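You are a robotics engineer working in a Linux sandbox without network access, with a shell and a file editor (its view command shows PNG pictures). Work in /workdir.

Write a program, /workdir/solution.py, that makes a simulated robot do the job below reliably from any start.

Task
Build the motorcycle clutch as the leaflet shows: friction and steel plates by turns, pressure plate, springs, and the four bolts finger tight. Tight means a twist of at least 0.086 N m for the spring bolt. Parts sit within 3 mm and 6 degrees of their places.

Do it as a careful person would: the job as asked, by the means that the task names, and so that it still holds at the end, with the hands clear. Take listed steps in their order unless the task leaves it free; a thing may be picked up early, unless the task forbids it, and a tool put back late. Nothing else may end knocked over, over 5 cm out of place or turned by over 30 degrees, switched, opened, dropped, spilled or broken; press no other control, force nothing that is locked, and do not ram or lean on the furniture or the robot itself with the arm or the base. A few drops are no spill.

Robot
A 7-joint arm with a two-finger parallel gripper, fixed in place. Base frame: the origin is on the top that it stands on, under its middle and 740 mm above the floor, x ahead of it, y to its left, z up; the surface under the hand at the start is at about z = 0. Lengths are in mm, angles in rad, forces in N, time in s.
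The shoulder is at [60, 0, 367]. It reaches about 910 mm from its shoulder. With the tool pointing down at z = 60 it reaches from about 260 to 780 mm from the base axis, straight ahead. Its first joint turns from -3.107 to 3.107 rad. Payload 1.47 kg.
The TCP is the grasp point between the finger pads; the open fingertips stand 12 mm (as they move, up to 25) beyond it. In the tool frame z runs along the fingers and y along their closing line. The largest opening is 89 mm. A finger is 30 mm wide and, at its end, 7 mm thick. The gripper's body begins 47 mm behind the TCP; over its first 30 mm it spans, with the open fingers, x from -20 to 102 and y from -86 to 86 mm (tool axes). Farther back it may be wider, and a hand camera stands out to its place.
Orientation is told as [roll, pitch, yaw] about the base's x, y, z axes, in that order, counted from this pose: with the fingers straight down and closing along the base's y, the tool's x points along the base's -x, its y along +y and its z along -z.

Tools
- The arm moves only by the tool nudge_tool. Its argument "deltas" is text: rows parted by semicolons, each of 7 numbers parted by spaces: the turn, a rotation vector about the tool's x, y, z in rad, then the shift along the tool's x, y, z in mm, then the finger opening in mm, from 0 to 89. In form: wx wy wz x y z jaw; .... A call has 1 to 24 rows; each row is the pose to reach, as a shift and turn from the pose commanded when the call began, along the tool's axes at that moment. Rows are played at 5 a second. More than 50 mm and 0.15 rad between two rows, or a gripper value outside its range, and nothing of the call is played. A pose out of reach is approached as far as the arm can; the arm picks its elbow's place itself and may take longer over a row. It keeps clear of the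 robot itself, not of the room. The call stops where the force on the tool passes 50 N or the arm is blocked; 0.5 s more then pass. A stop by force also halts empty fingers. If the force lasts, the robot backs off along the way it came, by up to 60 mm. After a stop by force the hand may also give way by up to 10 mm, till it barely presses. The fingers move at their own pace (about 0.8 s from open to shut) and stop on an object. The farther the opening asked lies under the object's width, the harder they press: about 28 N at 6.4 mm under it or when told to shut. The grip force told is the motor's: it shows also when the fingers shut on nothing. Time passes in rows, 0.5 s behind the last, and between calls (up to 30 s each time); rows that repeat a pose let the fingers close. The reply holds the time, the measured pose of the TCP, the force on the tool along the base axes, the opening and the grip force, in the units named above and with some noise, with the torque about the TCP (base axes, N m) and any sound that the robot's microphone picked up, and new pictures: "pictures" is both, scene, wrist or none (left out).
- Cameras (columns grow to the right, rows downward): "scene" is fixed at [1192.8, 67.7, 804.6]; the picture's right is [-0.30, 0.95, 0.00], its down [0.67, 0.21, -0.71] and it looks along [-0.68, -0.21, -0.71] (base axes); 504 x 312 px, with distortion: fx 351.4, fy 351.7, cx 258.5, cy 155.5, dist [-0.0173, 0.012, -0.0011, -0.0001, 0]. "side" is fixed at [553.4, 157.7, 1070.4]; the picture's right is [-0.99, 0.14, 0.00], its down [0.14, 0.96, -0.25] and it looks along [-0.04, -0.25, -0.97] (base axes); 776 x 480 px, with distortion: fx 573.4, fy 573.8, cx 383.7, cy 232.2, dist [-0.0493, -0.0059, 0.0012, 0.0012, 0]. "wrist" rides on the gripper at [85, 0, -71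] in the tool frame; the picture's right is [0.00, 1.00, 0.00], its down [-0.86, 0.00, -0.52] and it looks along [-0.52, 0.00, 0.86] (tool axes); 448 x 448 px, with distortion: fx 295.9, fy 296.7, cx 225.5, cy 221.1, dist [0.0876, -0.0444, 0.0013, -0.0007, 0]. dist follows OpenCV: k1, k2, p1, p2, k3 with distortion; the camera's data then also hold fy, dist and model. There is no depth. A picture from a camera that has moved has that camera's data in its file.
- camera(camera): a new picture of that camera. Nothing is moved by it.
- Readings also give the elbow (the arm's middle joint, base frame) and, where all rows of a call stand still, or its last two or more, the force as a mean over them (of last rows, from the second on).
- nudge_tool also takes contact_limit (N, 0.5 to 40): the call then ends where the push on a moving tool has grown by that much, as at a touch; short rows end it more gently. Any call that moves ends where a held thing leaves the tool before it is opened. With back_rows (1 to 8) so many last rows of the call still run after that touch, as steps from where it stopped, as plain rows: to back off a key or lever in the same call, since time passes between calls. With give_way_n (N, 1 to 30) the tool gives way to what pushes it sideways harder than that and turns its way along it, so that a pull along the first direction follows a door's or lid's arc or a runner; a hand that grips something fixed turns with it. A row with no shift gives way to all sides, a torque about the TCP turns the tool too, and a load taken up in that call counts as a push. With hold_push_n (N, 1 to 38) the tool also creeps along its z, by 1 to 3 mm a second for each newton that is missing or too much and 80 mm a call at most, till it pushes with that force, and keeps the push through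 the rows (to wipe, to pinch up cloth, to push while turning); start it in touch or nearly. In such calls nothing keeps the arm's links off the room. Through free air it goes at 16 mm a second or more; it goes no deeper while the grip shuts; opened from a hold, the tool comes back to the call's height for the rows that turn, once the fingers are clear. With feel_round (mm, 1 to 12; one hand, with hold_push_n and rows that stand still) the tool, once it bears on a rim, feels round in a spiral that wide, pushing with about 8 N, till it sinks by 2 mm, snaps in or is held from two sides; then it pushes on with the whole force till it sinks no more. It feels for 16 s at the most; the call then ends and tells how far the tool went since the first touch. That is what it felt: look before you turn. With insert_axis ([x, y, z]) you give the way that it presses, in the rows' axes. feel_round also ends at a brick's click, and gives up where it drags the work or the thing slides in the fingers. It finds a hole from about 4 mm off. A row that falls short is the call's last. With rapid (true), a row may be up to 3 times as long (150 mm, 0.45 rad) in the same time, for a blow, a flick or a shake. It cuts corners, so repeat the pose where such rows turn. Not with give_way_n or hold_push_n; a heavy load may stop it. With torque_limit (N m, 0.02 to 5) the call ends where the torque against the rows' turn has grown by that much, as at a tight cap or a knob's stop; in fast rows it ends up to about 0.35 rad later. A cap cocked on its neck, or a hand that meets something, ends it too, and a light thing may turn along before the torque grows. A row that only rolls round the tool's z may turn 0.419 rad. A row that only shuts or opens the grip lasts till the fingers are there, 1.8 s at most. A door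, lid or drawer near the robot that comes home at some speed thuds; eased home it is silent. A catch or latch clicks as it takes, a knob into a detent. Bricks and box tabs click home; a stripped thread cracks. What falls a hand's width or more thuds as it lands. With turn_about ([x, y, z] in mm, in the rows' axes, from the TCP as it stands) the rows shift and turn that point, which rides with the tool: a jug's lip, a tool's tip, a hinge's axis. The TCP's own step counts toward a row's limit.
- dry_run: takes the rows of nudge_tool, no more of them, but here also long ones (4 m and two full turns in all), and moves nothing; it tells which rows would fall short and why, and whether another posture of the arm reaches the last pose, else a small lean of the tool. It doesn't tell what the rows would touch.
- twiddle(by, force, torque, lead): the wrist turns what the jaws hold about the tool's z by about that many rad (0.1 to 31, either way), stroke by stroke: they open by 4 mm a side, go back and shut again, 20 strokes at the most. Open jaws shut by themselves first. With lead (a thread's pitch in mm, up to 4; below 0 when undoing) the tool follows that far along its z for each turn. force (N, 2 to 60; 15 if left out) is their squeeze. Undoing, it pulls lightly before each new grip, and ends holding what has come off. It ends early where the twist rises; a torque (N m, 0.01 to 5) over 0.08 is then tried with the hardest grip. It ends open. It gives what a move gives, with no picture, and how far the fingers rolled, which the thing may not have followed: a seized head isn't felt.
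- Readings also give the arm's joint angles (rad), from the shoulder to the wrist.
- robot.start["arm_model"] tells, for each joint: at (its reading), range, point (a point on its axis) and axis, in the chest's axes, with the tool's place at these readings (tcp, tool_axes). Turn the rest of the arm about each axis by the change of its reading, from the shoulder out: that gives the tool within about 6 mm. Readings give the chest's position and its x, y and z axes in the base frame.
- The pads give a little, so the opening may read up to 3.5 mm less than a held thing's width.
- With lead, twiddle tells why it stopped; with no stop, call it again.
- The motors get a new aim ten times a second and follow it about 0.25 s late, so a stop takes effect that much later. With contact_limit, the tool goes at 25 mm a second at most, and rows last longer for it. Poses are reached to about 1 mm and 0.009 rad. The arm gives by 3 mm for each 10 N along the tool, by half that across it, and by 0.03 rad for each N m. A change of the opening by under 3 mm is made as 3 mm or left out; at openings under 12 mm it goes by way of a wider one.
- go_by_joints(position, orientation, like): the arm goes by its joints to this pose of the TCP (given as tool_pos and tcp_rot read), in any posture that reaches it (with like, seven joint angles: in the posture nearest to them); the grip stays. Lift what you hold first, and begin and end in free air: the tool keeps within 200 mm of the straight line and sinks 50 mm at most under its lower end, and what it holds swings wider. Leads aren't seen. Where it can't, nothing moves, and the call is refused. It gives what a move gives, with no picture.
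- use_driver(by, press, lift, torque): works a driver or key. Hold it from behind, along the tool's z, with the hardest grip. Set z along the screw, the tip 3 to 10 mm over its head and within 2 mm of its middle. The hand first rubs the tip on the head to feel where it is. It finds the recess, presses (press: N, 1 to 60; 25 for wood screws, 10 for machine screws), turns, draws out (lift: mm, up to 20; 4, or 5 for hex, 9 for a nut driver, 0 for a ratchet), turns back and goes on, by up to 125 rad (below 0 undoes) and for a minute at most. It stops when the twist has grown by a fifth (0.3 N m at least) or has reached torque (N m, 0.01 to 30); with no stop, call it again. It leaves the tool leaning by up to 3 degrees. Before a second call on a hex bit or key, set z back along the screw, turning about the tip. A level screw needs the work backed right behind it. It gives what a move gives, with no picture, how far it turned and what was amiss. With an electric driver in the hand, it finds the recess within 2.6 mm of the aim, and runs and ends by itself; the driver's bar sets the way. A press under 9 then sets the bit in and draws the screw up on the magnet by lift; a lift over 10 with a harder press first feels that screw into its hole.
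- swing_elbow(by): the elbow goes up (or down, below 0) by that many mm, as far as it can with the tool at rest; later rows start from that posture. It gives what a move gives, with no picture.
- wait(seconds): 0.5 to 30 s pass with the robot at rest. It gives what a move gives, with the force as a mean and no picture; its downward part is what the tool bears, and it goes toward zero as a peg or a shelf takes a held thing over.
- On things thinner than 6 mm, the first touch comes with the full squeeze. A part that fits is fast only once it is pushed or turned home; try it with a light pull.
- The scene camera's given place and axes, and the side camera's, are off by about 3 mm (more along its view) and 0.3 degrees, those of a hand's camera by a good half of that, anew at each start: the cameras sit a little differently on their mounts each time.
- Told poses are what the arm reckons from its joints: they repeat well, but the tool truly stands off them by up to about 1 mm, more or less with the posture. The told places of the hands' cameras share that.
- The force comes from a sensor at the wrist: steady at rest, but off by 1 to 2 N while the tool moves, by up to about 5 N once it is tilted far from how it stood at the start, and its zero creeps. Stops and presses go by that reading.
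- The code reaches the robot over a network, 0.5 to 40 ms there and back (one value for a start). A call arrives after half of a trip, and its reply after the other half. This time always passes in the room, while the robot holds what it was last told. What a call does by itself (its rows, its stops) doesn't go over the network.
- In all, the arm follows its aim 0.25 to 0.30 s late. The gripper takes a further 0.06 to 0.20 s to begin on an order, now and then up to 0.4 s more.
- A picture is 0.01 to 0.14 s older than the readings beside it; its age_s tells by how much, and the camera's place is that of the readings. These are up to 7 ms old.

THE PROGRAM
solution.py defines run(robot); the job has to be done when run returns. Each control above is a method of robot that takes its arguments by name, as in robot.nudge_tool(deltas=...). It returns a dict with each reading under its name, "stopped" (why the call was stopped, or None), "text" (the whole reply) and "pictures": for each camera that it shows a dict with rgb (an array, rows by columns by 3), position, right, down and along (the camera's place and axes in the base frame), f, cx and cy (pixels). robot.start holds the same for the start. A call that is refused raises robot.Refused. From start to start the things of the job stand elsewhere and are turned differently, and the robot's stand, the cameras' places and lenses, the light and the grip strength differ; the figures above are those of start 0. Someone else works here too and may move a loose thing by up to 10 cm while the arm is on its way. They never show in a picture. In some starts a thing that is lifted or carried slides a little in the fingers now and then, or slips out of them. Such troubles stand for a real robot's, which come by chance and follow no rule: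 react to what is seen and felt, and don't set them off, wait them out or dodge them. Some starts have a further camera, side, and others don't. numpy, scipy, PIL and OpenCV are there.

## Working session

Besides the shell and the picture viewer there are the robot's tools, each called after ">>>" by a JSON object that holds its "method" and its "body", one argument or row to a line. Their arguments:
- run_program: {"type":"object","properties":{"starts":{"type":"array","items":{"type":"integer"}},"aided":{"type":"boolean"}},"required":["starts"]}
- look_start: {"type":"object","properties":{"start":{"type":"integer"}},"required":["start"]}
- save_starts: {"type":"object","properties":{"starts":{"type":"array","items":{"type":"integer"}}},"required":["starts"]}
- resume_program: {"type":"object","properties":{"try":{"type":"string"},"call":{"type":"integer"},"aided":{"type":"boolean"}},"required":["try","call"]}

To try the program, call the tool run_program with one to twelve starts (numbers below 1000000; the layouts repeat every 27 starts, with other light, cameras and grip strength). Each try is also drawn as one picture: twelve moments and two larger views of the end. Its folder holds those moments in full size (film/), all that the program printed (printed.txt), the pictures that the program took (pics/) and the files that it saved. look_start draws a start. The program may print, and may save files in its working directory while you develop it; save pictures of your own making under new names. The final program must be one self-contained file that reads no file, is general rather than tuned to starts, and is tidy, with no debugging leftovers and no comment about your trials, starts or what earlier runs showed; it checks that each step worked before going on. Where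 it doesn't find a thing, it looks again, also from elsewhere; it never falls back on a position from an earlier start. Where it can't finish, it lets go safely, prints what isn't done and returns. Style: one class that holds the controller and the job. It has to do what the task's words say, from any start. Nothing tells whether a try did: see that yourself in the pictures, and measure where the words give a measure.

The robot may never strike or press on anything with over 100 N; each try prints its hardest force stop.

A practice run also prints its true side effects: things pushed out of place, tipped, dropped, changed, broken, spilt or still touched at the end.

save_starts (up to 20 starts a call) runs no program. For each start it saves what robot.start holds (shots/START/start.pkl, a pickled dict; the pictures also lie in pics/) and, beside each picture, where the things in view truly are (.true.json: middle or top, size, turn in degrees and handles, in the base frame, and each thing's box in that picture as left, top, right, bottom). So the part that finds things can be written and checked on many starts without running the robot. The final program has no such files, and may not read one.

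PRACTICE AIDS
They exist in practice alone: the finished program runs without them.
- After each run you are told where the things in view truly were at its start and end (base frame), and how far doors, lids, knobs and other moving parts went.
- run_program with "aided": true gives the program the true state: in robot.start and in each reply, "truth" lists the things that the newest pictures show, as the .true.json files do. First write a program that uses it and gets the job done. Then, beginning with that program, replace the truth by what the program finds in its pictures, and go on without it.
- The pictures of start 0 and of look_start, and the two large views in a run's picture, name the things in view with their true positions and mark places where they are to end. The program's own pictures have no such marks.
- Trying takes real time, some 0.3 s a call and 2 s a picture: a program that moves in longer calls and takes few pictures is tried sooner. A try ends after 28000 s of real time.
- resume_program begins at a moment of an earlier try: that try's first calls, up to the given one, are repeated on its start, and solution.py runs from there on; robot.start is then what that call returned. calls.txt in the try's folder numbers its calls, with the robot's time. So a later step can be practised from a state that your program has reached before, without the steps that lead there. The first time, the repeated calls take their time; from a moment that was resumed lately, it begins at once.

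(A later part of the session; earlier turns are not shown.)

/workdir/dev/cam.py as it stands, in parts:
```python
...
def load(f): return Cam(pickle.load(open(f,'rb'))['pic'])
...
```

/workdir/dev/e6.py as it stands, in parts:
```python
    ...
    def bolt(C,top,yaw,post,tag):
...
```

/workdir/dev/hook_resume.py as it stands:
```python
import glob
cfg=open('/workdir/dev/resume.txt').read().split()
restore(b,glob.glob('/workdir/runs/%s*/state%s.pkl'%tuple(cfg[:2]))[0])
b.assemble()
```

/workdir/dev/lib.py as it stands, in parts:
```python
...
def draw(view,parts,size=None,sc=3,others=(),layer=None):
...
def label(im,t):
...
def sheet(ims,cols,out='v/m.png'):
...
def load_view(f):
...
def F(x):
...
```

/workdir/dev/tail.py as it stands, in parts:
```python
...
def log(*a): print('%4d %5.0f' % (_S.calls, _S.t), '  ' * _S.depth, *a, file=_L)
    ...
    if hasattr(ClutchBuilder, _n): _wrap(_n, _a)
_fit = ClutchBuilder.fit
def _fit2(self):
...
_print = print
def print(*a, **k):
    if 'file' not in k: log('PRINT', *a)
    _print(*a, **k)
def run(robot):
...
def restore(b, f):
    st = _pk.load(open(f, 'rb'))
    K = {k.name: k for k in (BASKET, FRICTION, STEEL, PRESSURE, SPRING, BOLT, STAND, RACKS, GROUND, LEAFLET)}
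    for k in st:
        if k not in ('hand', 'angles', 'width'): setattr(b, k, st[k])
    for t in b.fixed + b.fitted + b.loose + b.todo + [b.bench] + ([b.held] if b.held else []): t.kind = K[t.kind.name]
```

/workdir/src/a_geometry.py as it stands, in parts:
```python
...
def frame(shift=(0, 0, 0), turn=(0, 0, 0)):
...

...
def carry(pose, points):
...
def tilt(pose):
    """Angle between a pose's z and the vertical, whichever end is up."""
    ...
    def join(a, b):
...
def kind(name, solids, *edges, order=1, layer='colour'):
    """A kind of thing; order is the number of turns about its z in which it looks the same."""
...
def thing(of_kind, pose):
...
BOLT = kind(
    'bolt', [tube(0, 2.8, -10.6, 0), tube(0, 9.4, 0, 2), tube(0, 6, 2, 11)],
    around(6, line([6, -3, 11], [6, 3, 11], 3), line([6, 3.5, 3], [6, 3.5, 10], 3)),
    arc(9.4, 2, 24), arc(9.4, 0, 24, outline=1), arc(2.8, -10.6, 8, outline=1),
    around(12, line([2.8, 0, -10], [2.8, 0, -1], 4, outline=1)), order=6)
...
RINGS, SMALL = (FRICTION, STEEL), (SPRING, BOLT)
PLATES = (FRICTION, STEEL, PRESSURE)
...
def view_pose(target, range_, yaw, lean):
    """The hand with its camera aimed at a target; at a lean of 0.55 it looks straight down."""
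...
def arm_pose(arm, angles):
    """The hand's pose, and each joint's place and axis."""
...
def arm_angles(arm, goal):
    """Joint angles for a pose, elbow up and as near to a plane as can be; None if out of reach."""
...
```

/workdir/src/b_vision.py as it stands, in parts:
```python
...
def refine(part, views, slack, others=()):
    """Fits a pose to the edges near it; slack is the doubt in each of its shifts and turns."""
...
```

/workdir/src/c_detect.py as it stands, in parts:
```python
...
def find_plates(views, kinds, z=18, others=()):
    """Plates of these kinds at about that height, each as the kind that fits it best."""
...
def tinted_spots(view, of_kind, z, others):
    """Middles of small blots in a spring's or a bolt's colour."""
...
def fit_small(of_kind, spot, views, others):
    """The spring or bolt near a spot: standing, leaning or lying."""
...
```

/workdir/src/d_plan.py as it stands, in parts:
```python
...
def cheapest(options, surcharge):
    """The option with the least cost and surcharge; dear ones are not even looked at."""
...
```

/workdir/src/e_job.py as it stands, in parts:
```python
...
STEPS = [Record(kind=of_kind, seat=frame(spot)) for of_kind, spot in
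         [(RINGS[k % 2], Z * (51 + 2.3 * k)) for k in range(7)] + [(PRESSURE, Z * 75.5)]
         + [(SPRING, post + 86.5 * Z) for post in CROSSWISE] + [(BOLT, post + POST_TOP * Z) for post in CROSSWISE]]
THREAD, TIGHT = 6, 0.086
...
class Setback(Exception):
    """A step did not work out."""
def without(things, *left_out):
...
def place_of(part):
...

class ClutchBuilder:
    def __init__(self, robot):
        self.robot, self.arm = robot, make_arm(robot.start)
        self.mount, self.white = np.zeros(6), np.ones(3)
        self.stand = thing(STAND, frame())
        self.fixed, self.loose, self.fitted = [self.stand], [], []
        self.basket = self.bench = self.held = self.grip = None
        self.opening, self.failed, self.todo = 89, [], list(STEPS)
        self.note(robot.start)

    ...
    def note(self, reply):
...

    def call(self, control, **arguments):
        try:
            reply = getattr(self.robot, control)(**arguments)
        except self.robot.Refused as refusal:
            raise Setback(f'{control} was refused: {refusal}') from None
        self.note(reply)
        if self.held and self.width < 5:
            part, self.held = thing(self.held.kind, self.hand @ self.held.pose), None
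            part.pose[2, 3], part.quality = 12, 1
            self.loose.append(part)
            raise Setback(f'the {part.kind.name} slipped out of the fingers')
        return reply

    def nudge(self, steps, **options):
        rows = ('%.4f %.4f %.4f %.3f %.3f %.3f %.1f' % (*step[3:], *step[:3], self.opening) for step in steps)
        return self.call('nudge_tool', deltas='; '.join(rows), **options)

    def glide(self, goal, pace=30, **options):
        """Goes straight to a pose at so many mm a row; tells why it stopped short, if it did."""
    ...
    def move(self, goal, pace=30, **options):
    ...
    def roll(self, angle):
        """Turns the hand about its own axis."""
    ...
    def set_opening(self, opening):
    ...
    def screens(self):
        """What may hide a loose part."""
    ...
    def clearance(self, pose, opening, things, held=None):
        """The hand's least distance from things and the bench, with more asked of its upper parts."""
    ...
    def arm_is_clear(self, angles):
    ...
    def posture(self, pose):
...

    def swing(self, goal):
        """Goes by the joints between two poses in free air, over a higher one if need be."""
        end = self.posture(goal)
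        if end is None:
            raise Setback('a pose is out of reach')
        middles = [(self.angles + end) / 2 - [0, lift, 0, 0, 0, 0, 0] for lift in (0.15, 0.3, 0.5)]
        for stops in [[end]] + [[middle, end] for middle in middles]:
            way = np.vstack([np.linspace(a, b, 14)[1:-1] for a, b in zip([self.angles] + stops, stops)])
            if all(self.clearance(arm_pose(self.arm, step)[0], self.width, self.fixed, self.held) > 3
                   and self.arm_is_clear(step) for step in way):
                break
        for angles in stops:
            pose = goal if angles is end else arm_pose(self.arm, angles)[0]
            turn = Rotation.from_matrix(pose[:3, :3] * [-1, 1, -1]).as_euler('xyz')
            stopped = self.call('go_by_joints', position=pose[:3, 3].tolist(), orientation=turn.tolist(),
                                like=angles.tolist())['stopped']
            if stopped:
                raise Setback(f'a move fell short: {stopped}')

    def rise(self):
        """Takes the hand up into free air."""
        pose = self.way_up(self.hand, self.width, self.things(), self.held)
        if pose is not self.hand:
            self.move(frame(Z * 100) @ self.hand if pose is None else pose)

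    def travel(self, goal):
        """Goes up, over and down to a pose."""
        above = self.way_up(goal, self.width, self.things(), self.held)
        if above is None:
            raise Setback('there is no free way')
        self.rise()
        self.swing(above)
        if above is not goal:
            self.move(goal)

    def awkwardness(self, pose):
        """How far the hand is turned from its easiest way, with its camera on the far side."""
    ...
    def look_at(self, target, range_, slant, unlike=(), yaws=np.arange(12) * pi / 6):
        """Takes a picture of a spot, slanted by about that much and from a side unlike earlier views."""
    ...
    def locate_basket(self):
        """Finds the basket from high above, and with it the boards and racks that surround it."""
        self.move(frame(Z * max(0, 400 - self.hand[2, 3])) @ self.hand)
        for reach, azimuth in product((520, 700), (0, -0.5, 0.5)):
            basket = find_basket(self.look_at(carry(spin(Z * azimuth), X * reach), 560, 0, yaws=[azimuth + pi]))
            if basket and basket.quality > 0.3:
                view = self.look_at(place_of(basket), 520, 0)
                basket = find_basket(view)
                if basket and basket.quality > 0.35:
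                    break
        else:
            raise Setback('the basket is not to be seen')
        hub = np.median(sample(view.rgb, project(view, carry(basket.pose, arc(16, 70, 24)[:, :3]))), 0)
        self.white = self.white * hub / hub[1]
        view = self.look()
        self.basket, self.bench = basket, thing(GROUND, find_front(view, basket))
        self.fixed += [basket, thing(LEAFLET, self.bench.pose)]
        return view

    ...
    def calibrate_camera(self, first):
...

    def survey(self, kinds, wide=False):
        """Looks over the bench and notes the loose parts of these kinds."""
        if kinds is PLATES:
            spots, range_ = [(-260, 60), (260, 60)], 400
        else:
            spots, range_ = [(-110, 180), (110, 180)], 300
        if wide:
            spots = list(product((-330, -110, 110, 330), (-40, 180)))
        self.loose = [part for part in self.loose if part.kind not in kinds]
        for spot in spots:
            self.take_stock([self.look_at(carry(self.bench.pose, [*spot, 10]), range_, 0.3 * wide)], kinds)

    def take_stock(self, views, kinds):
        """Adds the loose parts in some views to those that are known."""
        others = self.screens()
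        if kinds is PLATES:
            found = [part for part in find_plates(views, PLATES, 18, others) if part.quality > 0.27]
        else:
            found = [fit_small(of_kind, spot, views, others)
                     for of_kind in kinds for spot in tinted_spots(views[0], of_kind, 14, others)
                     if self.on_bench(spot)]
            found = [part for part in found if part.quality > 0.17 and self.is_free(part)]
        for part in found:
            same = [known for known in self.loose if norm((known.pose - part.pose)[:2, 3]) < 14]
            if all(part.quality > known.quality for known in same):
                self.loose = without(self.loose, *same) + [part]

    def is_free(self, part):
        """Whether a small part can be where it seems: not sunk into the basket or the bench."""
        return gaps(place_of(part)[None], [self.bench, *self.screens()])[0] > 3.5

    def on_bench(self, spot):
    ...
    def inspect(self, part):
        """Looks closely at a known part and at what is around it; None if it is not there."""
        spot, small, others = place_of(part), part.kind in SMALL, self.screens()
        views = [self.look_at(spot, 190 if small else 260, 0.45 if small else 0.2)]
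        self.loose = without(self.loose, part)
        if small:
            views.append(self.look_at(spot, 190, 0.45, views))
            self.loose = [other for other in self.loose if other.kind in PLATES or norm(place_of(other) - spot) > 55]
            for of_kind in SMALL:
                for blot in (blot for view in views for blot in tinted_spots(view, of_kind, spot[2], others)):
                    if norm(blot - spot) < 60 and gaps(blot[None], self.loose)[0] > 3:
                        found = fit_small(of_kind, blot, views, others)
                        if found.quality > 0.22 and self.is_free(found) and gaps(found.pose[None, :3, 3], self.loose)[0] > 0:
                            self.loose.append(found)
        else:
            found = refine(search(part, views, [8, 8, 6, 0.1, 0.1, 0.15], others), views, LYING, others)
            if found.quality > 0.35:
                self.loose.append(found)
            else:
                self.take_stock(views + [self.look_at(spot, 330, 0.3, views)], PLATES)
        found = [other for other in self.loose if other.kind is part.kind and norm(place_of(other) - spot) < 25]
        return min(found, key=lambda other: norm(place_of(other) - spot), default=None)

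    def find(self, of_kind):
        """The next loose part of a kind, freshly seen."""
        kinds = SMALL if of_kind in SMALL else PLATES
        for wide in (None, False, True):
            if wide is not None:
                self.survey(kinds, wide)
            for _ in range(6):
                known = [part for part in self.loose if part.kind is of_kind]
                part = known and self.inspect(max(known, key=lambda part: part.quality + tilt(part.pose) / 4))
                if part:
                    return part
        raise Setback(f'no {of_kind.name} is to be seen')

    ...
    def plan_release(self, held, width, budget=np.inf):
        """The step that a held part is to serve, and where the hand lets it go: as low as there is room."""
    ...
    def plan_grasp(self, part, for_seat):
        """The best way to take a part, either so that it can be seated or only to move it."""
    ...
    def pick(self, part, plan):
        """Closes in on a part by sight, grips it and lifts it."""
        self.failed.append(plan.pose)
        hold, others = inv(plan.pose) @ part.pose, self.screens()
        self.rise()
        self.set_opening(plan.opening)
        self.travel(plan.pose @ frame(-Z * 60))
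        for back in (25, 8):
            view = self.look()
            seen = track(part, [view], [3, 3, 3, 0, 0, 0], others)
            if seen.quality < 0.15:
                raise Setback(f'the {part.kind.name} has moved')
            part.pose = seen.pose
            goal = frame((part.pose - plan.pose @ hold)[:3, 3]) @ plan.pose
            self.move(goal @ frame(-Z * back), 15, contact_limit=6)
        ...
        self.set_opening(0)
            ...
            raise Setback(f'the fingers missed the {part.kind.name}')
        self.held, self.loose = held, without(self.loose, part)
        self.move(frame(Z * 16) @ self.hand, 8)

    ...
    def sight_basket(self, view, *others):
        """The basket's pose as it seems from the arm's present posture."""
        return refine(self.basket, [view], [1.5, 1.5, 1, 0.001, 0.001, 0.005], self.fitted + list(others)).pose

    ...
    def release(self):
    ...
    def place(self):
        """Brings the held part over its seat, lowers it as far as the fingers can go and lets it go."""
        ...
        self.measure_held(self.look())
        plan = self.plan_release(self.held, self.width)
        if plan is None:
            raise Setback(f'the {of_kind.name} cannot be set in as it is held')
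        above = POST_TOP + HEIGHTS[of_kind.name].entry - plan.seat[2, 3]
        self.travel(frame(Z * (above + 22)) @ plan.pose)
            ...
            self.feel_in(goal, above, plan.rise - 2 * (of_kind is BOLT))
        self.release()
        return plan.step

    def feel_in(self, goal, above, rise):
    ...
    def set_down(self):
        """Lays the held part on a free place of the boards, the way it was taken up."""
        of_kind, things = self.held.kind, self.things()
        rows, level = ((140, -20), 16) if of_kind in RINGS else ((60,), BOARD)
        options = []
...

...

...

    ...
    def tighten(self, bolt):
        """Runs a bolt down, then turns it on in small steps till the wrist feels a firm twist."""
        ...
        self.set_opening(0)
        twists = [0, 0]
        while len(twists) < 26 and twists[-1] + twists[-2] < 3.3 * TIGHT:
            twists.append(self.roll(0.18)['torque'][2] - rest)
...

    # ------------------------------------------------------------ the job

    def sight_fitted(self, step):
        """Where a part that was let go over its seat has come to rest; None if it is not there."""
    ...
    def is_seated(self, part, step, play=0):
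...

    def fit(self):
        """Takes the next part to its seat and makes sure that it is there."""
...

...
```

```bash
cd /workdir; dev/lg 027_start27 200 | grep 'measure_held\|plan_release' | cut -c1-200 | sed -n 30,62p; sed -n 618,630p runs/027_start27/c.txt | cut -c1-220; cat > dev/t17.py <<'E'
exec(open('/workdir/dev/lib.py').read())
import sys
ims=[]
for k in sys.argv[2:]:
    v=load_view(glob.glob('runs/%s*/v%03d.pkl'%(sys.argv[1],int(k)))[0])
    ps=[t for t in v.things if t.kind.edges is not None]+([v.held] if v.held else [])
    ims.append(label(draw(v,ps,sc=1.4),'%s %s'%(k,v.d['by'])))
sheet(ims,min(3,len(ims)))
E
python3 dev/t17.py 027_start27 108 109 110
```

```text
 271   378    plan_release {cost=0.59 step=step seat=<0.0 0.0 75.5|y90 t0.0> pose=<482.6 -177.6 107.2|y-225 t25.9> rise=12.50 total=0.73}  
 275   384    measure_held pre<478.7 -174.6 123.4|y-135 t0.2>q0.51 [pre<8.6 0.3 30.5|y-90 t26.1>q0.51 20.80 v67 true-est [0.3 1.6 1.6] tilt 0] 
 277   386    measure_held pre<478.3 -173.2 106.2|y-135 t0.1>q0.55 [pre<8.5 -0.0 30.8|y-90 t26.0>q0.55 20.80 v68 true-est [-0.3  1.2  1.8] tilt 0] 
 309   429    measure_held spr<516.7 -77.2 25.2|y42 t87.8>q0.27 [spr<4.4 -0.5 22.6|y-179 t57.8>q0.27 17.20 v74 true-est [ 1.3  2.2 -1.2] tilt 90] 
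 309   429    plan_release {cost=3.72 step=step seat=<-19.1 -19.1 86.5|y-255 t0.0> pose=<517.4 -155.3 95.6|y57 t57.8> rise=10.00 total=7.19}  
 341   476    measure_held spr<574.9 -46.5 33.9|y-91 t0.6>q0.31 [spr<-0.5 -0.0 26.5|y-75 t0.5>q0.31 17.20 v79 true-est [-0.9  1.5 -0.9] tilt 0] 
 341   476    plan_release {cost=0.23 step=step seat=<19.1 19.1 86.5|y-255 t0.0> pose=<452.2 -173.6 113.7|y-195 t0.5> rise=2.50 total=1.43}  
 345   480    measure_held spr<451.9 -173.0 129.9|y-120 t0.4>q0.30 [spr<-0.7 0.1 26.4|y-75 t0.5>q0.30 17.20 v80 true-est [ 0.1  1.  -0.9] tilt 1] 
 347   482    measure_held spr<451.4 -173.2 112.9|y-120 t0.4>q0.31 [spr<-0.8 0.3 26.5|y-75 t0.4>q0.31 17.20 v81 true-est [ 0.6  1.2 -0.9] tilt 0] 
 385   532    measure_held spr<573.3 -121.1 28.8|y-90 t0.9>q0.31 [spr<-0.7 0.2 26.5|y-105 t0.3>q0.31 17.20 v87 true-est [-0.3  2.1 -1.8] tilt 0] 
 385   532    plan_release {cost=0.16 step=step seat=<-19.1 -19.1 86.5|y-225 t0.0> pose=<506.5 -173.5 113.7|y-195 t0.3> rise=2.50 total=0.53}  
 389   536    measure_held spr<505.5 -173.1 129.9|y-90 t0.5>q0.26 [spr<-1.1 0.3 26.6|y-105 t0.3>q0.26 17.20 v88 true-est [ 0.5  2.1 -0.9] tilt 1] 
 391   538    measure_held spr<505.5 -173.3 112.7|y-90 t0.3>q0.29 [spr<-1.3 0.1 26.7|y-105 t0.4>q0.29 17.20 v89 true-est [ 0.5  1.3 -1.7] tilt 1] 
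 420   579    measure_held spr<615.4 -111.8 30.3|y-270 t4.1>q0.36 [spr<-2.7 0.8 29.1|y60 t4.2>q0.36 17.20 v95 true-est [2.6 0.8 2.7] tilt 0] 
 420   579    plan_release {cost=0.13 step=step seat=<-19.1 19.1 86.5|y-45 t0.0> pose=<483.4 -199.9 116.1|y-210 t4.2> rise=2.50 total=0.60}  
 450   618    measure_held spr<620.9 -112.4 33.5|y-270 t1.1>q0.28 [spr<-0.3 0.2 26.3|y30 t0.6>q0.28 16.80 v100 true-est [ 0.1  1.4 -0.5] tilt 0] 
 450   618    plan_release {cost=0.12 step=step seat=<-19.1 19.1 86.5|y-15 t0.0> pose=<479.1 -200.1 113.5|y-210 t0.6> rise=4.00 total=1.23}  
 454   623    measure_held spr<479.2 -199.8 130.3|y-240 t0.3>q0.27 [spr<-0.6 0.1 26.3|y30 t0.7>q0.27 16.80 v101 true-est [-0.2  0.8 -0.3] tilt 1] 
 456   625    measure_held spr<479.2 -199.9 113.0|y-240 t0.3>q0.24 [spr<-0.7 -0.2 26.2|y30 t0.7>q0.24 16.80 v102 true-est [ 0.8  0.9 -0. ] tilt 1] 
 493   680    measure_held spr<393.9 -0.1 30.0|y16 t89.1>q0.29 [spr<-10.5 0.1 19.5|y-180 t63.2>q0.29 17.20 v108 true-est [-0.9  1.1  1. ] tilt 90] 
 493   680    plan_release {cost=1.24 step=step seat=<19.1 -19.1 86.5|y-105 t0.0> pose=<498.0 -135.2 86.6|y-150 t63.2> rise=16.00 total=6.55}  
 497   688    measure_held spr<478.5 -145.9 130.4|y30 t0.3>q0.22 [spr<-11.1 0.2 19.4|y-180 t63.0>q0.22 17.20 v109 true-est [ 0.5  1.9 -2.4] tilt 1] 
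 499   690    measure_held spr<478.0 -146.9 113.2|y30 t0.3>q0.24 [spr<-11.3 0.3 19.7|y-180 t62.9>q0.24 17.20 v110 true-est [ 1.   1.9 -2.2] tilt 1] 
 586   784    measure_held bol<667.5 -90.2 30.6|y-47 t0.3>q0.21 [bol<0.2 0.0 29.3|y-150 t0.1>q0.21 12.00 v118 true-est [-0.5  1.2 -0.6] tilt 0] 
 586   784    plan_release {cost=0.17 step=step seat=<19.1 19.1 97.0|y-195 t0.0> pose=<451.7 -173.2 127.0|y-210 t0.1> rise=6.50 total=0.17}  
 590   789    measure_held bol<452.6 -173.1 129.8|y-60 t0.3>q0.21 [bol<0.1 0.4 29.4|y-150 t0.2>q0.21 12.00 v119 true-est [ 0.4  1.1 -0.8] tilt 1] 
 592   791    measure_held bol<451.1 -173.5 113.1|y-60 t0.3>q0.13 [bol<0.0 -0.1 29.4|y-150 t0.2>q0.13 12.00 v120 true-est [-0.1  1.5 -0.1] tilt 0] 
 653  1006    measure_held bol<632.6 -55.6 30.9|y77 t1.1>q0.22 [bol<-0.5 -0.2 29.0|y-270 t0.5>q0.22 12.00 v127 true-est [-0.6  1.6 -0.9] tilt 0] 
 653  1006    plan_release {cost=0.16 step=step seat=<19.1 19.1 97.0|y-75 t0.0> pose=<451.9 -173.8 126.7|y-210 t0.5> rise=6.50 total=0.16}  
 657  1011    measure_held bol<452.1 -172.9 131.1|y60 t0.3>q0.19 [bol<-0.5 0.2 29.2|y-270 t0.5>q0.19 12.00 v128 true-est [-0.1  0.9 -1.1] tilt 1] 
 688  1056    measure_held bol<649.9 -8.5 28.7|y27 t0.5>q0.16 [bol<0.4 0.0 28.6|y-210 t0.3>q0.16 12.00 v133 true-est [-0.9  1.5 -1.7] tilt 0] 
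 688  1056    plan_release {cost=0.16 step=step seat=<19.1 19.1 97.0|y-135 t0.0> pose=<451.6 -173.1 126.3|y-210 t0.3> rise=6.50 total=0.16}  
 692  1061    measure_held bol<451.5 -173.3 130.2|y0 t0.1>q0.14 [bol<0.5 0.3 28.9|y-210 t0.2>q0.14 12.00 v134 true-est [-0.5  1.3 -1.2] tilt 1] 
619 roll _roll2 nudge_tool  0.0000 0.0000 -4.7450 0.000 0.000 0.000 24.0 {} -> [452.5, -173.3, 126.9] [-0.011, 0.009, -1.904] F [-0.4, -0.2, 0.2] w 24.5 None
620 tighten g nudge_tool  0.0000 0.0000 0.0000 0.000 0.000 0.000 24.0 {} -> [452.3, -173.2, 126.8] [-0.01, 0.009, -1.907] F [-0.3, -0.3, 0.2] w 24.5 None
621 set_opening tighten nudge_tool  0.0000 0.0000 0.0000 0.000 0.000 0.000 0.0 {} -> [452.3, -173.2, 126.8] [-0.01, 0.009, -1.907] F [-0.4, -0.4, 0.3] w 13.2 None
622 roll _roll2 nudge_tool 0.0000 0.0000 0.1800 0.000 0.000 0.000 0.0 {} -> [452.3, -173.3, 126.7] [-0.009, 0.01, -2.089] F [-0.3, 0.0, 0.1] w 12.0 None
623 roll _roll2 nudge_tool 0.0000 0.0000 0.1800 0.000 0.000 0.000 0.0 {} -> [452.3, -173.4, 126.7] [-0.012, 0.007, -2.27] F [-0.3, -0.6, 0.0] w 12.0 None
624 roll _roll2 nudge_tool 0.0000 0.0000 0.1800 0.000 0.000 0.000 0.0 {} -> [452.5, -173.4, 126.7] [-0.014, 0.0, -2.447] F [-0.2, -0.5, 0.6] w 12.0 None
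625 roll _roll2 nudge_tool 0.0000 0.0000 0.1800 0.000 0.000 0.000 0.0 {} -> [452.5, -173.5, 126.7] [-0.014, 0.0, -2.629] F [0.0, -0.3, 0.2] w 12.0 None
626 roll _roll2 nudge_tool 0.0000 0.0000 0.1800 0.000 0.000 0.000 0.0 {} -> [452.4, -173.6, 126.7] [-0.014, 0.002, -2.803] F [-0.1, 0.2, 0.4] w 12.0 None
627 set_opening release nudge_tool  0.0000 0.0000 0.0000 0.000 0.000 0.000 19.0 {} -> [452.5, -173.6, 126.7] [-0.012, 0.002, -2.807] F [-0.1, -0.1, 0.2] w 18.8 None
628 glide move nudge_tool  -0.0000 0.0000 0.0000 0.000 0.000 -12.000 19.0 {} -> [452.1, -173.0, 138.9] [-0.014, 0.002, -2.806] F [-0.2, -0.1, 0.1] w 18.8 None
629 glide move nudge_tool  -0.0000 0.0000 0.0000 0.040 -0.280 -19.998 19.0 {} -> [452.3, -173.9, 158.7] [-0.012, 0.004, -2.806] F [-0.3, -0.4, 0.1] w 18.8 None
630 set_opening release nudge_tool  0.0000 0.0000 0.0000 0.000 0.000 0.000 25.8 {} -> [451.9, -173.5, 158.6] [-0.014, -0.002, -2.806] F [-0.3, -0.1, 0.3] w 26.0 None
631 glide move nudge_tool  -0.0000 0.0000 0.0000 0.000 0.000 -12.000 25.8 {} -> [452.3, -173.1, 170.4] [-0.014, -0.002, -2.806] F [-0.3, -0.1, 0.4] w 26.0 None
```

View /workdir/v/m.png

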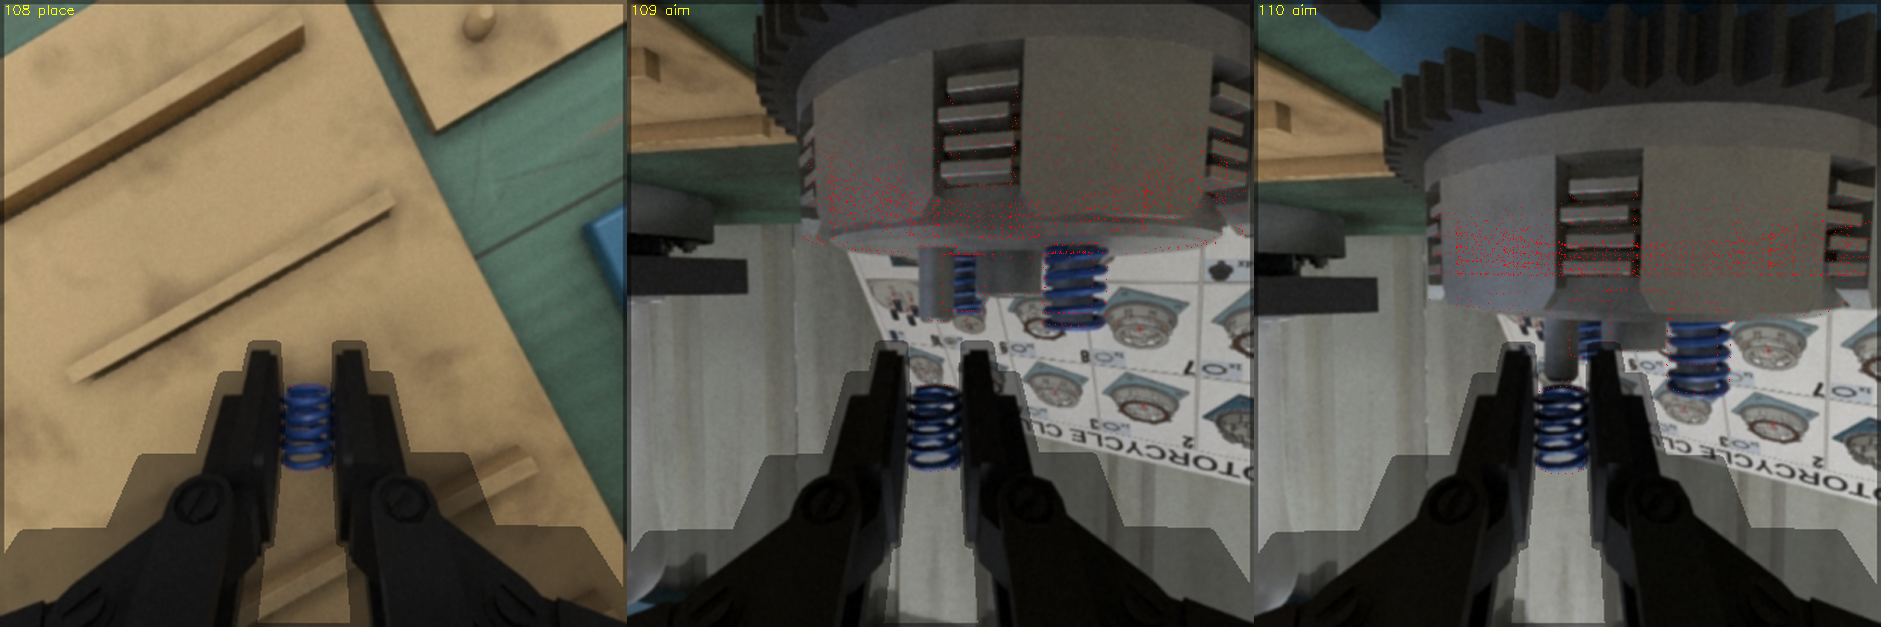

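```bash
cd /workdir; cat > dev/t18.py <<'E'
exec(open('/workdir/dev/lib.py').read())
d=pickle.load(open('shots/1/start.pkl','rb'))
class Rb: start=d
b=ClutchBuilder(Rb); print(b.angles,F(b.hand))
def chk(a0,goal):
    e=arm_angles(b.arm,goal); print('from',a0,'to',e,F(goal))
    P=np.array([arm_pose(b.arm,a)[0][:3,3] for a in np.linspace(a0,e,15)])
    u=(P[-1]-P[0]); u/=norm(u); dev=P-P[0]; dev-=np.outer(dev@u,u)
    print(' dev',norm(dev,axis=1).max(),'sink',min(P[0,2],P[-1,2])-P[:,2].min())
h=b.hand.copy(); h[2,3]=400
a0=arm_angles(b.arm,h); 
for lean in (.3,.55,.7): chk(a0,view_pose(X*520,560,pi,lean))
E
python3 dev/t18.py; sed -n 309,313p runs/027_start27/c.txt | cut -c1-250; grep -n "POSTURE" runs/027_start27/log.txt | head; python3 -c "
import pickle
for s in range(27):
    d=pickle.load(open(f'/workdir/shots/{s}/start.pkl','rb')); print(s,d['tool_pos'],d['joint angles'])"
```

```text
[-0.94 -0.1   0.05  2.26  0.01  0.98  2.25] <330.1 -330.8 291.0|y0 t0.0>
from [-0.89 -0.18  0.    2.02  0.    1.3   2.26] to [-0.   -0.05 -0.    1.83  0.    1.05 -0.  ] <595.9 -0.0 450.4|y-180 t17.2>
 dev 52.09117658628599 sink 0.0
from [-0.89 -0.18  0.    2.02  0.    1.3   2.26] to [-0.   -0.6  -0.    2.43  0.    0.76 -0.  ] <482.2 0.0 455.1|y-180 t31.5>
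 dev 44.95907830341068 sink 0.0
from [-0.89 -0.18  0.    2.02  0.    1.3   2.26] to [-0.   -0.98 -0.    2.74  0.    0.68 -0.  ] <414.6 0.0 444.4|y-180 t40.1>
 dev 41.423179185695034 sink 0.0
309 look _look2 nudge_tool 0.0000 0.0000 0.0000 0.000 0.000 0.000 0.0 {'pictures': 'wrist'} -> [523.5, -71.0, 46.3] [0.0, -0.602, -2.358] F [0.1, -0.2, 0.1] w 17.2 None
310 glide move nudge_tool  0.0000 0.0000 0.0000 -66.798 0.000 -97.221 0.0 {} -> [523.2, -71.0, 163.3] [0.0, -0.6, -2.358] F [-0.6, -0.5, 0.2] w 17.2 None
312 glide move nudge_tool -0.0000 -0.0000 -0.0000 -0.549 -0.000 -0.803 0.0 {} -> [523.6, -71.8, 164.4] [0.0, -0.6, -2.358] F [-0.4, -0.4, -0.2] w 17.2 None
313 travel set_down go_by_joints  {'position': [399.43330992285365, 1.7633624006003856, 164.25716020234148]} -> [399.4, 1.7, 163.9] [-0.002, -0.604, -2.878] F [-0.1, -0.6, 0.1] w 17.2 None
314 glide move nudge_tool  0.0000 0.0020 0.0030 70.262 0.151 101.739 0.0 {} -> [400.4, 1.6, 40.7] [0.001, -0.601, -2.88] F [-0.3, -0.3, -0.1] w 17.2 None
0 [210.7, -292.5, 296.5] [-1.171, -0.452, 0.07, 2.564, 0.038, 1.028, 2.012]
1 [330.1, -330.8, 291.0] [-0.937, -0.099, 0.049, 2.258, 0.007, 0.981, 2.25]
2 [417.2, -30.3, 331.0] [1.199, -0.852, -1.012, 2.349, -0.705, 1.393, -2.601]
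3 [379.9, 374.6, 364.6] [0.742, 0.056, 0.126, 1.868, -0.007, 1.22, -2.271]
4 [454.0, -90.8, 302.3] [-1.775, -0.949, 1.229, 2.243, 0.887, 1.419, 2.21]
5 [453.8, -91.4, 364.2] [-1.721, -0.831, 1.117, 2.129, 0.73, 1.489, 2.29]
6 [248.1, 366.5, 359.6] [0.958, -0.215, 0.127, 2.171, 0.03, 1.182, -2.068]
7 [445.7, 32.9, 327.5] [1.426, -0.745, -1.098, 2.278, -0.672, 1.325, -2.489]
8 [375.4, 154.6, 374.8] [1.159, -0.527, -0.578, 2.307, -0.288, 1.299, -2.416]
9 [240.3, -274.4, 285.0] [-1.096, -0.438, 0.101, 2.588, 0.051, 0.991, 2.108]
10 [444.9, -127.0, 293.8] [-1.855, -0.908, 1.253, 2.258, 0.869, 1.368, 2.133]
11 [290.0, 416.7, 313.0] [0.965, 0.037, 0.103, 2.04, -0.005, 1.065, -2.07]
12 [329.9, -292.3, 332.3] [-0.932, -0.241, 0.099, 2.278, 0.026, 1.105, 2.293]
13 [432.2, 313.7, 330.4] [0.579, 0.056, 0.124, 1.965, -0.009, 1.121, -2.435]
14 [514.8, 22.2, 329.5] [-1.452, 0.642, 1.761, 2.046, -0.656, 1.304, -2.587]
15 [293.3, 274.7, 323.8] [0.716, -0.368, 0.138, 2.414, 0.056, 1.093, -2.323]
16 [461.4, 211.7, 278.4] [0.349, 0.003, 0.138, 2.183, -0.002, 0.955, -2.653]
17 [309.1, -263.9, 376.4] [-0.908, -0.391, 0.079, 2.283, 0.031, 1.25, 2.297]
18 [216.0, 462.3, 382.4] [1.115, 0.031, 0.133, 1.845, -0.003, 1.265, -1.892]
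19 [359.5, 139.5, 387.8] [1.145, -0.616, -0.552, 2.328, -0.312, 1.367, -2.396]
20 [422.1, 327.0, 347.0] [0.613, 0.049, 0.124, 1.927, -0.007, 1.168, -2.402]
21 [223.1, 321.2, 288.0] [0.974, -0.326, 0.12, 2.487, 0.047, 0.979, -2.08]
22 [416.9, -13.0, 336.8] [1.311, -0.935, -1.021, 2.328, -0.752, 1.466, -2.499]
23 [181.9, 373.2, 289.8] [1.131, -0.213, 0.119, 2.379, 0.03, 0.976, -1.911]
24 [420.3, 85.6, 356.0] [1.515, -0.782, -0.991, 2.265, -0.641, 1.414, -2.335]
25 [446.8, -122.2, 290.7] [-1.848, -0.92, 1.26, 2.262, 0.883, 1.37, 2.138]
26 [309.8, 294.3, 331.1] [0.738, -0.283, 0.119, 2.32, 0.037, 1.103, -2.304]
```

```bash
cd /workdir; cat > dev/ed.py <<'E'
class Ed:
    def __init__(s,p): s.p='/workdir/'+p; s.s=open(s.p).read()
    def rep(s,a,b):
        assert s.s.count(a)==1,(s.s.count(a),a)
        s.s=s.s.replace(a,b)
    def between(s,a,b,new):
        assert s.s.count(a)==1,(s.s.count(a),a)
        i=s.s.index(a); j=s.s.index(b,i+1) if b else len(s.s)
        s.s=s.s[:i]+new+s.s[j:]
    def __enter__(s): return s
    def __exit__(s,t,*a):
        if t is None: open(s.p,'w').write(s.s)
E
python3 - <<'E'
exec(open('/workdir/dev/ed.py').read())
with Ed('src/e_job.py') as e:
    e.rep("self.basket = self.bench = self.held = self.grip = None\n        self.opening, self.failed, self.todo = 89, [], list(STEPS)\n",
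          "self.basket = self.bench = self.held = self.grip = self.pending = None\n        self.opening, self.failed, self.todo = 89, [], list(STEPS)\n        self.ready, self.setbacks, self.balks = False, 0, 0\n")
    e.between('    def call(','    def nudge','''    def call(self, control, **arguments):
        reply = getattr(self.robot, control)(**arguments)
        self.note(reply)
        if self.held and self.width < 5:
            part, self.held = thing(self.held.kind, self.hand @ self.held.pose), None
            self.miss(part)
            raise Setback(f'the {part.kind.name} slipped out of the fingers')
        return reply

    def miss(self, part):
        """Notes that a part has fallen, so that it is looked for first: under where it was last."""
        span = norm((part.pose - self.basket.pose)[:2, 3])
        part.pose[2, 3], part.quality = 85 if span < 64 else 14, 2
        self.loose.append(part)
        if span > 64:
            self.pending = None

''')
    e.between('    def swing(','    def rise','''    def swing(self, goal):
        """Goes by the joints between two poses in free air, over a higher one if need be."""
        end, things = self.posture(goal), self.things() + [self.bench] * self.ready
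        if end is None:
            raise Setback('a pose is out of reach')

        def room(angles):
            pose = arm_pose(self.arm, angles)[0]
            return self.clearance(pose, self.width, things, self.held) if self.arm_is_clear(angles) else -20

        def surcharge(option, _):
            legs = zip([self.angles] + option.stops, option.stops)
            return 2 * max(0, enough - min(room(step) for a, b in legs for step in np.linspace(a, b, 12)[1:]))

        enough = min(15, room(self.angles), room(end))
        ways = [Record(cost=10 * lift, stops=[(self.angles + end) / 2 - lift * np.eye(7)[1], end])
                for lift in (0.15, 0.3, 0.5)]
        for angles in cheapest([Record(cost=0, stops=[end])] + ways, surcharge).stops:
            self.take_posture(angles)

    def take_posture(self, angles, splits=2):
        pose = arm_pose(self.arm, angles)[0]
        turn = Rotation.from_matrix(pose[:3, :3] * [-1, 1, -1]).as_euler('xyz')
        try:
            stopped = self.call('go_by_joints', position=pose[:3, 3].tolist(), orientation=turn.tolist(),
                                like=angles.tolist())['stopped']
        except self.robot.Refused:
            if not splits:
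                raise
            self.take_posture((self.angles + angles) / 2, splits - 1)
            self.take_posture(angles, splits - 1)
        else:
            if stopped:
                raise Setback(f'a move fell short: {stopped}')

''')
    e.rep("        self.move(frame(Z * max(0, 400 - self.hand[2, 3])) @ self.hand)\n","        self.glide(frame(Z * max(0, 400 - self.hand[2, 3])) @ self.hand)\n        self.call('swing_elbow', by=300)\n")
    e.between('    def survey(','    def is_free','''    def survey(self, kinds, wide=False):
        """Looks over the bench and notes the loose parts of these kinds."""
        if wide:
            spots = [(0, 0, 85), *product((-330, -110, 110, 330), (-60, 60, 190), [14])]
        else:
            spots = [(-260, 60, 18), (260, 60, 18)] if kinds is PLATES else [(-110, 180, 14), (110, 180, 14)]
        self.loose = [part for part in self.loose if part.kind not in kinds]
        for spot in carry(self.bench.pose, spots):
            self.take_stock([self.look_at(spot, 400 if kinds is PLATES else 300, 0.3 * wide)], kinds, spot[2])

    def take_stock(self, views, kinds, z):
        """Adds the loose parts that some views show at about a height to those that are known."""
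        others = self.screens()
        if kinds is PLATES:
            found = [part for part in find_plates(views, PLATES, z, others) if part.quality > 0.27]
        else:
            found = [fit_small(of_kind, spot, views, others)
                     for of_kind in kinds for spot in tinted_spots(views[0], of_kind, z, others)
                     if self.on_bench(spot)]
            found = [part for part in found if part.quality > 0.17 and self.is_free(part)]
        for part in found:
            same = [known for known in self.loose if norm((known.pose - part.pose)[:2, 3]) < 14]
            if all(part.quality > known.quality for known in same):
                self.loose = without(self.loose, *same) + [part]

''')
    e.between("            if found.quality > 0.35:","    def find(",'''            if found.quality > 0.35:
                self.loose.append(found)
        found = [other for other in self.loose if other.kind is part.kind and norm(place_of(other) - spot) < 25]
        if not found:
            views = [self.look_at(spot, 300 if small else 380, 0.3, views)]
            for z in {spot[2], 14}:
                self.take_stock(views, SMALL if small else PLATES, z)
        return min(found, key=lambda other: norm(place_of(other) - spot), default=None)

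''')
    e.rep("self.inspect(max(known, key=lambda part: part.quality + tilt(part.pose) / 4))","self.inspect(max(known, key=urgency))")
    e.rep('''class ClutchBuilder:''','''def urgency(part):
    """Parts that are clearly seen come first, and before them those that lie askew or on others."""
    return part.quality + tilt(part.pose) / 4 + max(0, part.pose[2, 3] - 22) / 20


class ClutchBuilder:''')
    e.between('''        """The basket's pose as it seems''','    def aim','''        """The basket's pose as it seems from the arm's present posture; a level view tells no depth."""
        pose = refine(self.basket, [view], [1.5, 1.5, 1, 0.001, 0.001, 0.005], self.fitted + list(others)).pose
        gaze = view.pose[:3, 2]
        return frame(gaze * (gaze @ (self.basket.pose - pose)[:3, 3]) * (gaze[2] > -0.5)) @ pose

''')
    e.rep("self.held, self.loose = held, without(self.loose, part)","self.held, self.loose, self.balks = held, without(self.loose, part), 0")
    e.rep('''        plan = self.plan_release(self.held, self.width)
        if plan is None:
            raise Setback(f'the {of_kind.name} cannot be set in as it is held')
''','''        plan = self.balks < 2 and self.plan_release(self.held, self.width)
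        if not plan:
            self.set_down()
            raise Setback(f'the {of_kind.name} has to be taken anew')
        self.pending = Record(step=plan.step, tight=False)
''')
    e.rep("        self.release()\n        return plan.step\n","        self.release()\n")
    e.rep("        of_kind, things = self.held.kind, self.things()\n        rows, level","        of_kind, things, self.pending = self.held.kind, self.things(), None\n        rows, level")
    e.between("        twists = [0, 0]\n","    # ------------------------------------------------------------ the job",'''        twists, twist = [0], 0
        while len(twists) < 25 and twist < 1.65 * TIGHT:
            twists.append(self.roll(0.18)['torque'][2] - rest)
            twist = max(twist, np.mean(twists[-2:]))
        self.release()
        if twist < 1.25 * TIGHT:
            raise Setback('the bolt does not get tight')

''')
    e.between('    def fit(self)',None,'''    def prepare(self):
        self.fixed, self.basket, self.mount = [self.stand], None, np.zeros(6)
        self.calibrate_camera(self.locate_basket())
        self.ready = True
        self.survey(PLATES)
        self.survey(SMALL)

    def fetch(self):
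        """Takes up the next part."""
        part = self.find(self.todo[0].kind)
        plan = self.plan_grasp(part, True) or self.plan_grasp(part, False)
        if plan is None:
            self.loose = without(self.loose, part)
            raise Setback(f'there is no way to take the {part.kind.name}')
        self.pick(part, plan)

    def finish(self):
        """Makes sure that the part last let go is in its seat, and tightens it if it is a bolt."""
        step = self.pending.step
        part, seat = self.sight_fitted(step), self.basket.pose @ step.seat
        if step.kind is BOLT and not self.pending.tight and part and self.is_seated(part, step, THREAD):
            self.tighten(thing(BOLT, frame(Z * (part.pose - seat)[2, 3]) @ seat))
            self.pending.tight = True
            return
        self.pending = None
        if not (part and self.is_seated(part, step)):
            if part:
                self.loose.append(part)
            else:
                self.miss(thing(step.kind, seat))
            raise Setback(f'the {step.kind.name} is not in its seat')
        self.fitted.append(thing(step.kind, seat))
        self.loose = [other for other in self.loose if other.quality < 2]
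        self.todo, self.failed, self.setbacks = without(self.todo, step), [], 0

    def advance(self):
        if not self.held and self.opening == 0:
            self.set_opening(self.width + 7)
        if not self.ready:
            self.prepare()
        elif self.held:
            self.place()
        elif self.pending:
            self.finish()
        else:
            self.fetch()

    def withdraw(self):
        """Lets go of what the hand holds and takes it clear."""
        if self.held:
            self.set_down()
        elif self.opening == 0:
            self.release()
        self.rise()

    def build(self):
        troubles = (Setback, self.robot.Refused)
        while self.todo and self.setbacks < 8:
            try:
                self.advance()
            except troubles as trouble:
                print(f'Setback: {trouble}.')
                self.setbacks, self.balks = self.setbacks + 1, self.balks + 1
        try:
            self.withdraw()
        except troubles as trouble:
            print(f'The hand is not clear: {trouble}.')
        if self.todo:
            print('Not fitted:', ', '.join(step.kind.name for step in self.todo))
        else:
            print('The clutch is built.')


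def run(robot):
    ClutchBuilder(robot).build()
''')
with Ed('dev/tail.py') as e:
    e.between('_fit = ClutchBuilder.fit','_roll = ','''_fit = ClutchBuilder.advance
def _fit2(self):
    if self.ready and not self.held and not self.pending: log('=====', self.todo[0].kind.name, len(self.fitted))
    _pk.dump({k: v for k, v in vars(self).items() if k not in ('robot',)}, open('state%d.pkl' % _S.calls, 'wb'))
    return _fit(self)
ClutchBuilder.advance = _fit2
''')
    e.rep("    if 'file' not in k: log('PRINT', *a)\n    _print(*a, **k)","    if 'file' not in k: log('PRINT', *a); a = [str(x)[:60] for x in a]\n    _print(*a, **k)")
    e.rep("b.loose + b.todo + [b.bench]","b.loose + b.todo + [b.bench]")
E
sed -i 's/b.assemble()/b.build()/' dev/hook_resume.py; dev/mk; grep -n "held.quality" src/e_job.py
```

```text
456:        self.held.quality = seen.quality
```

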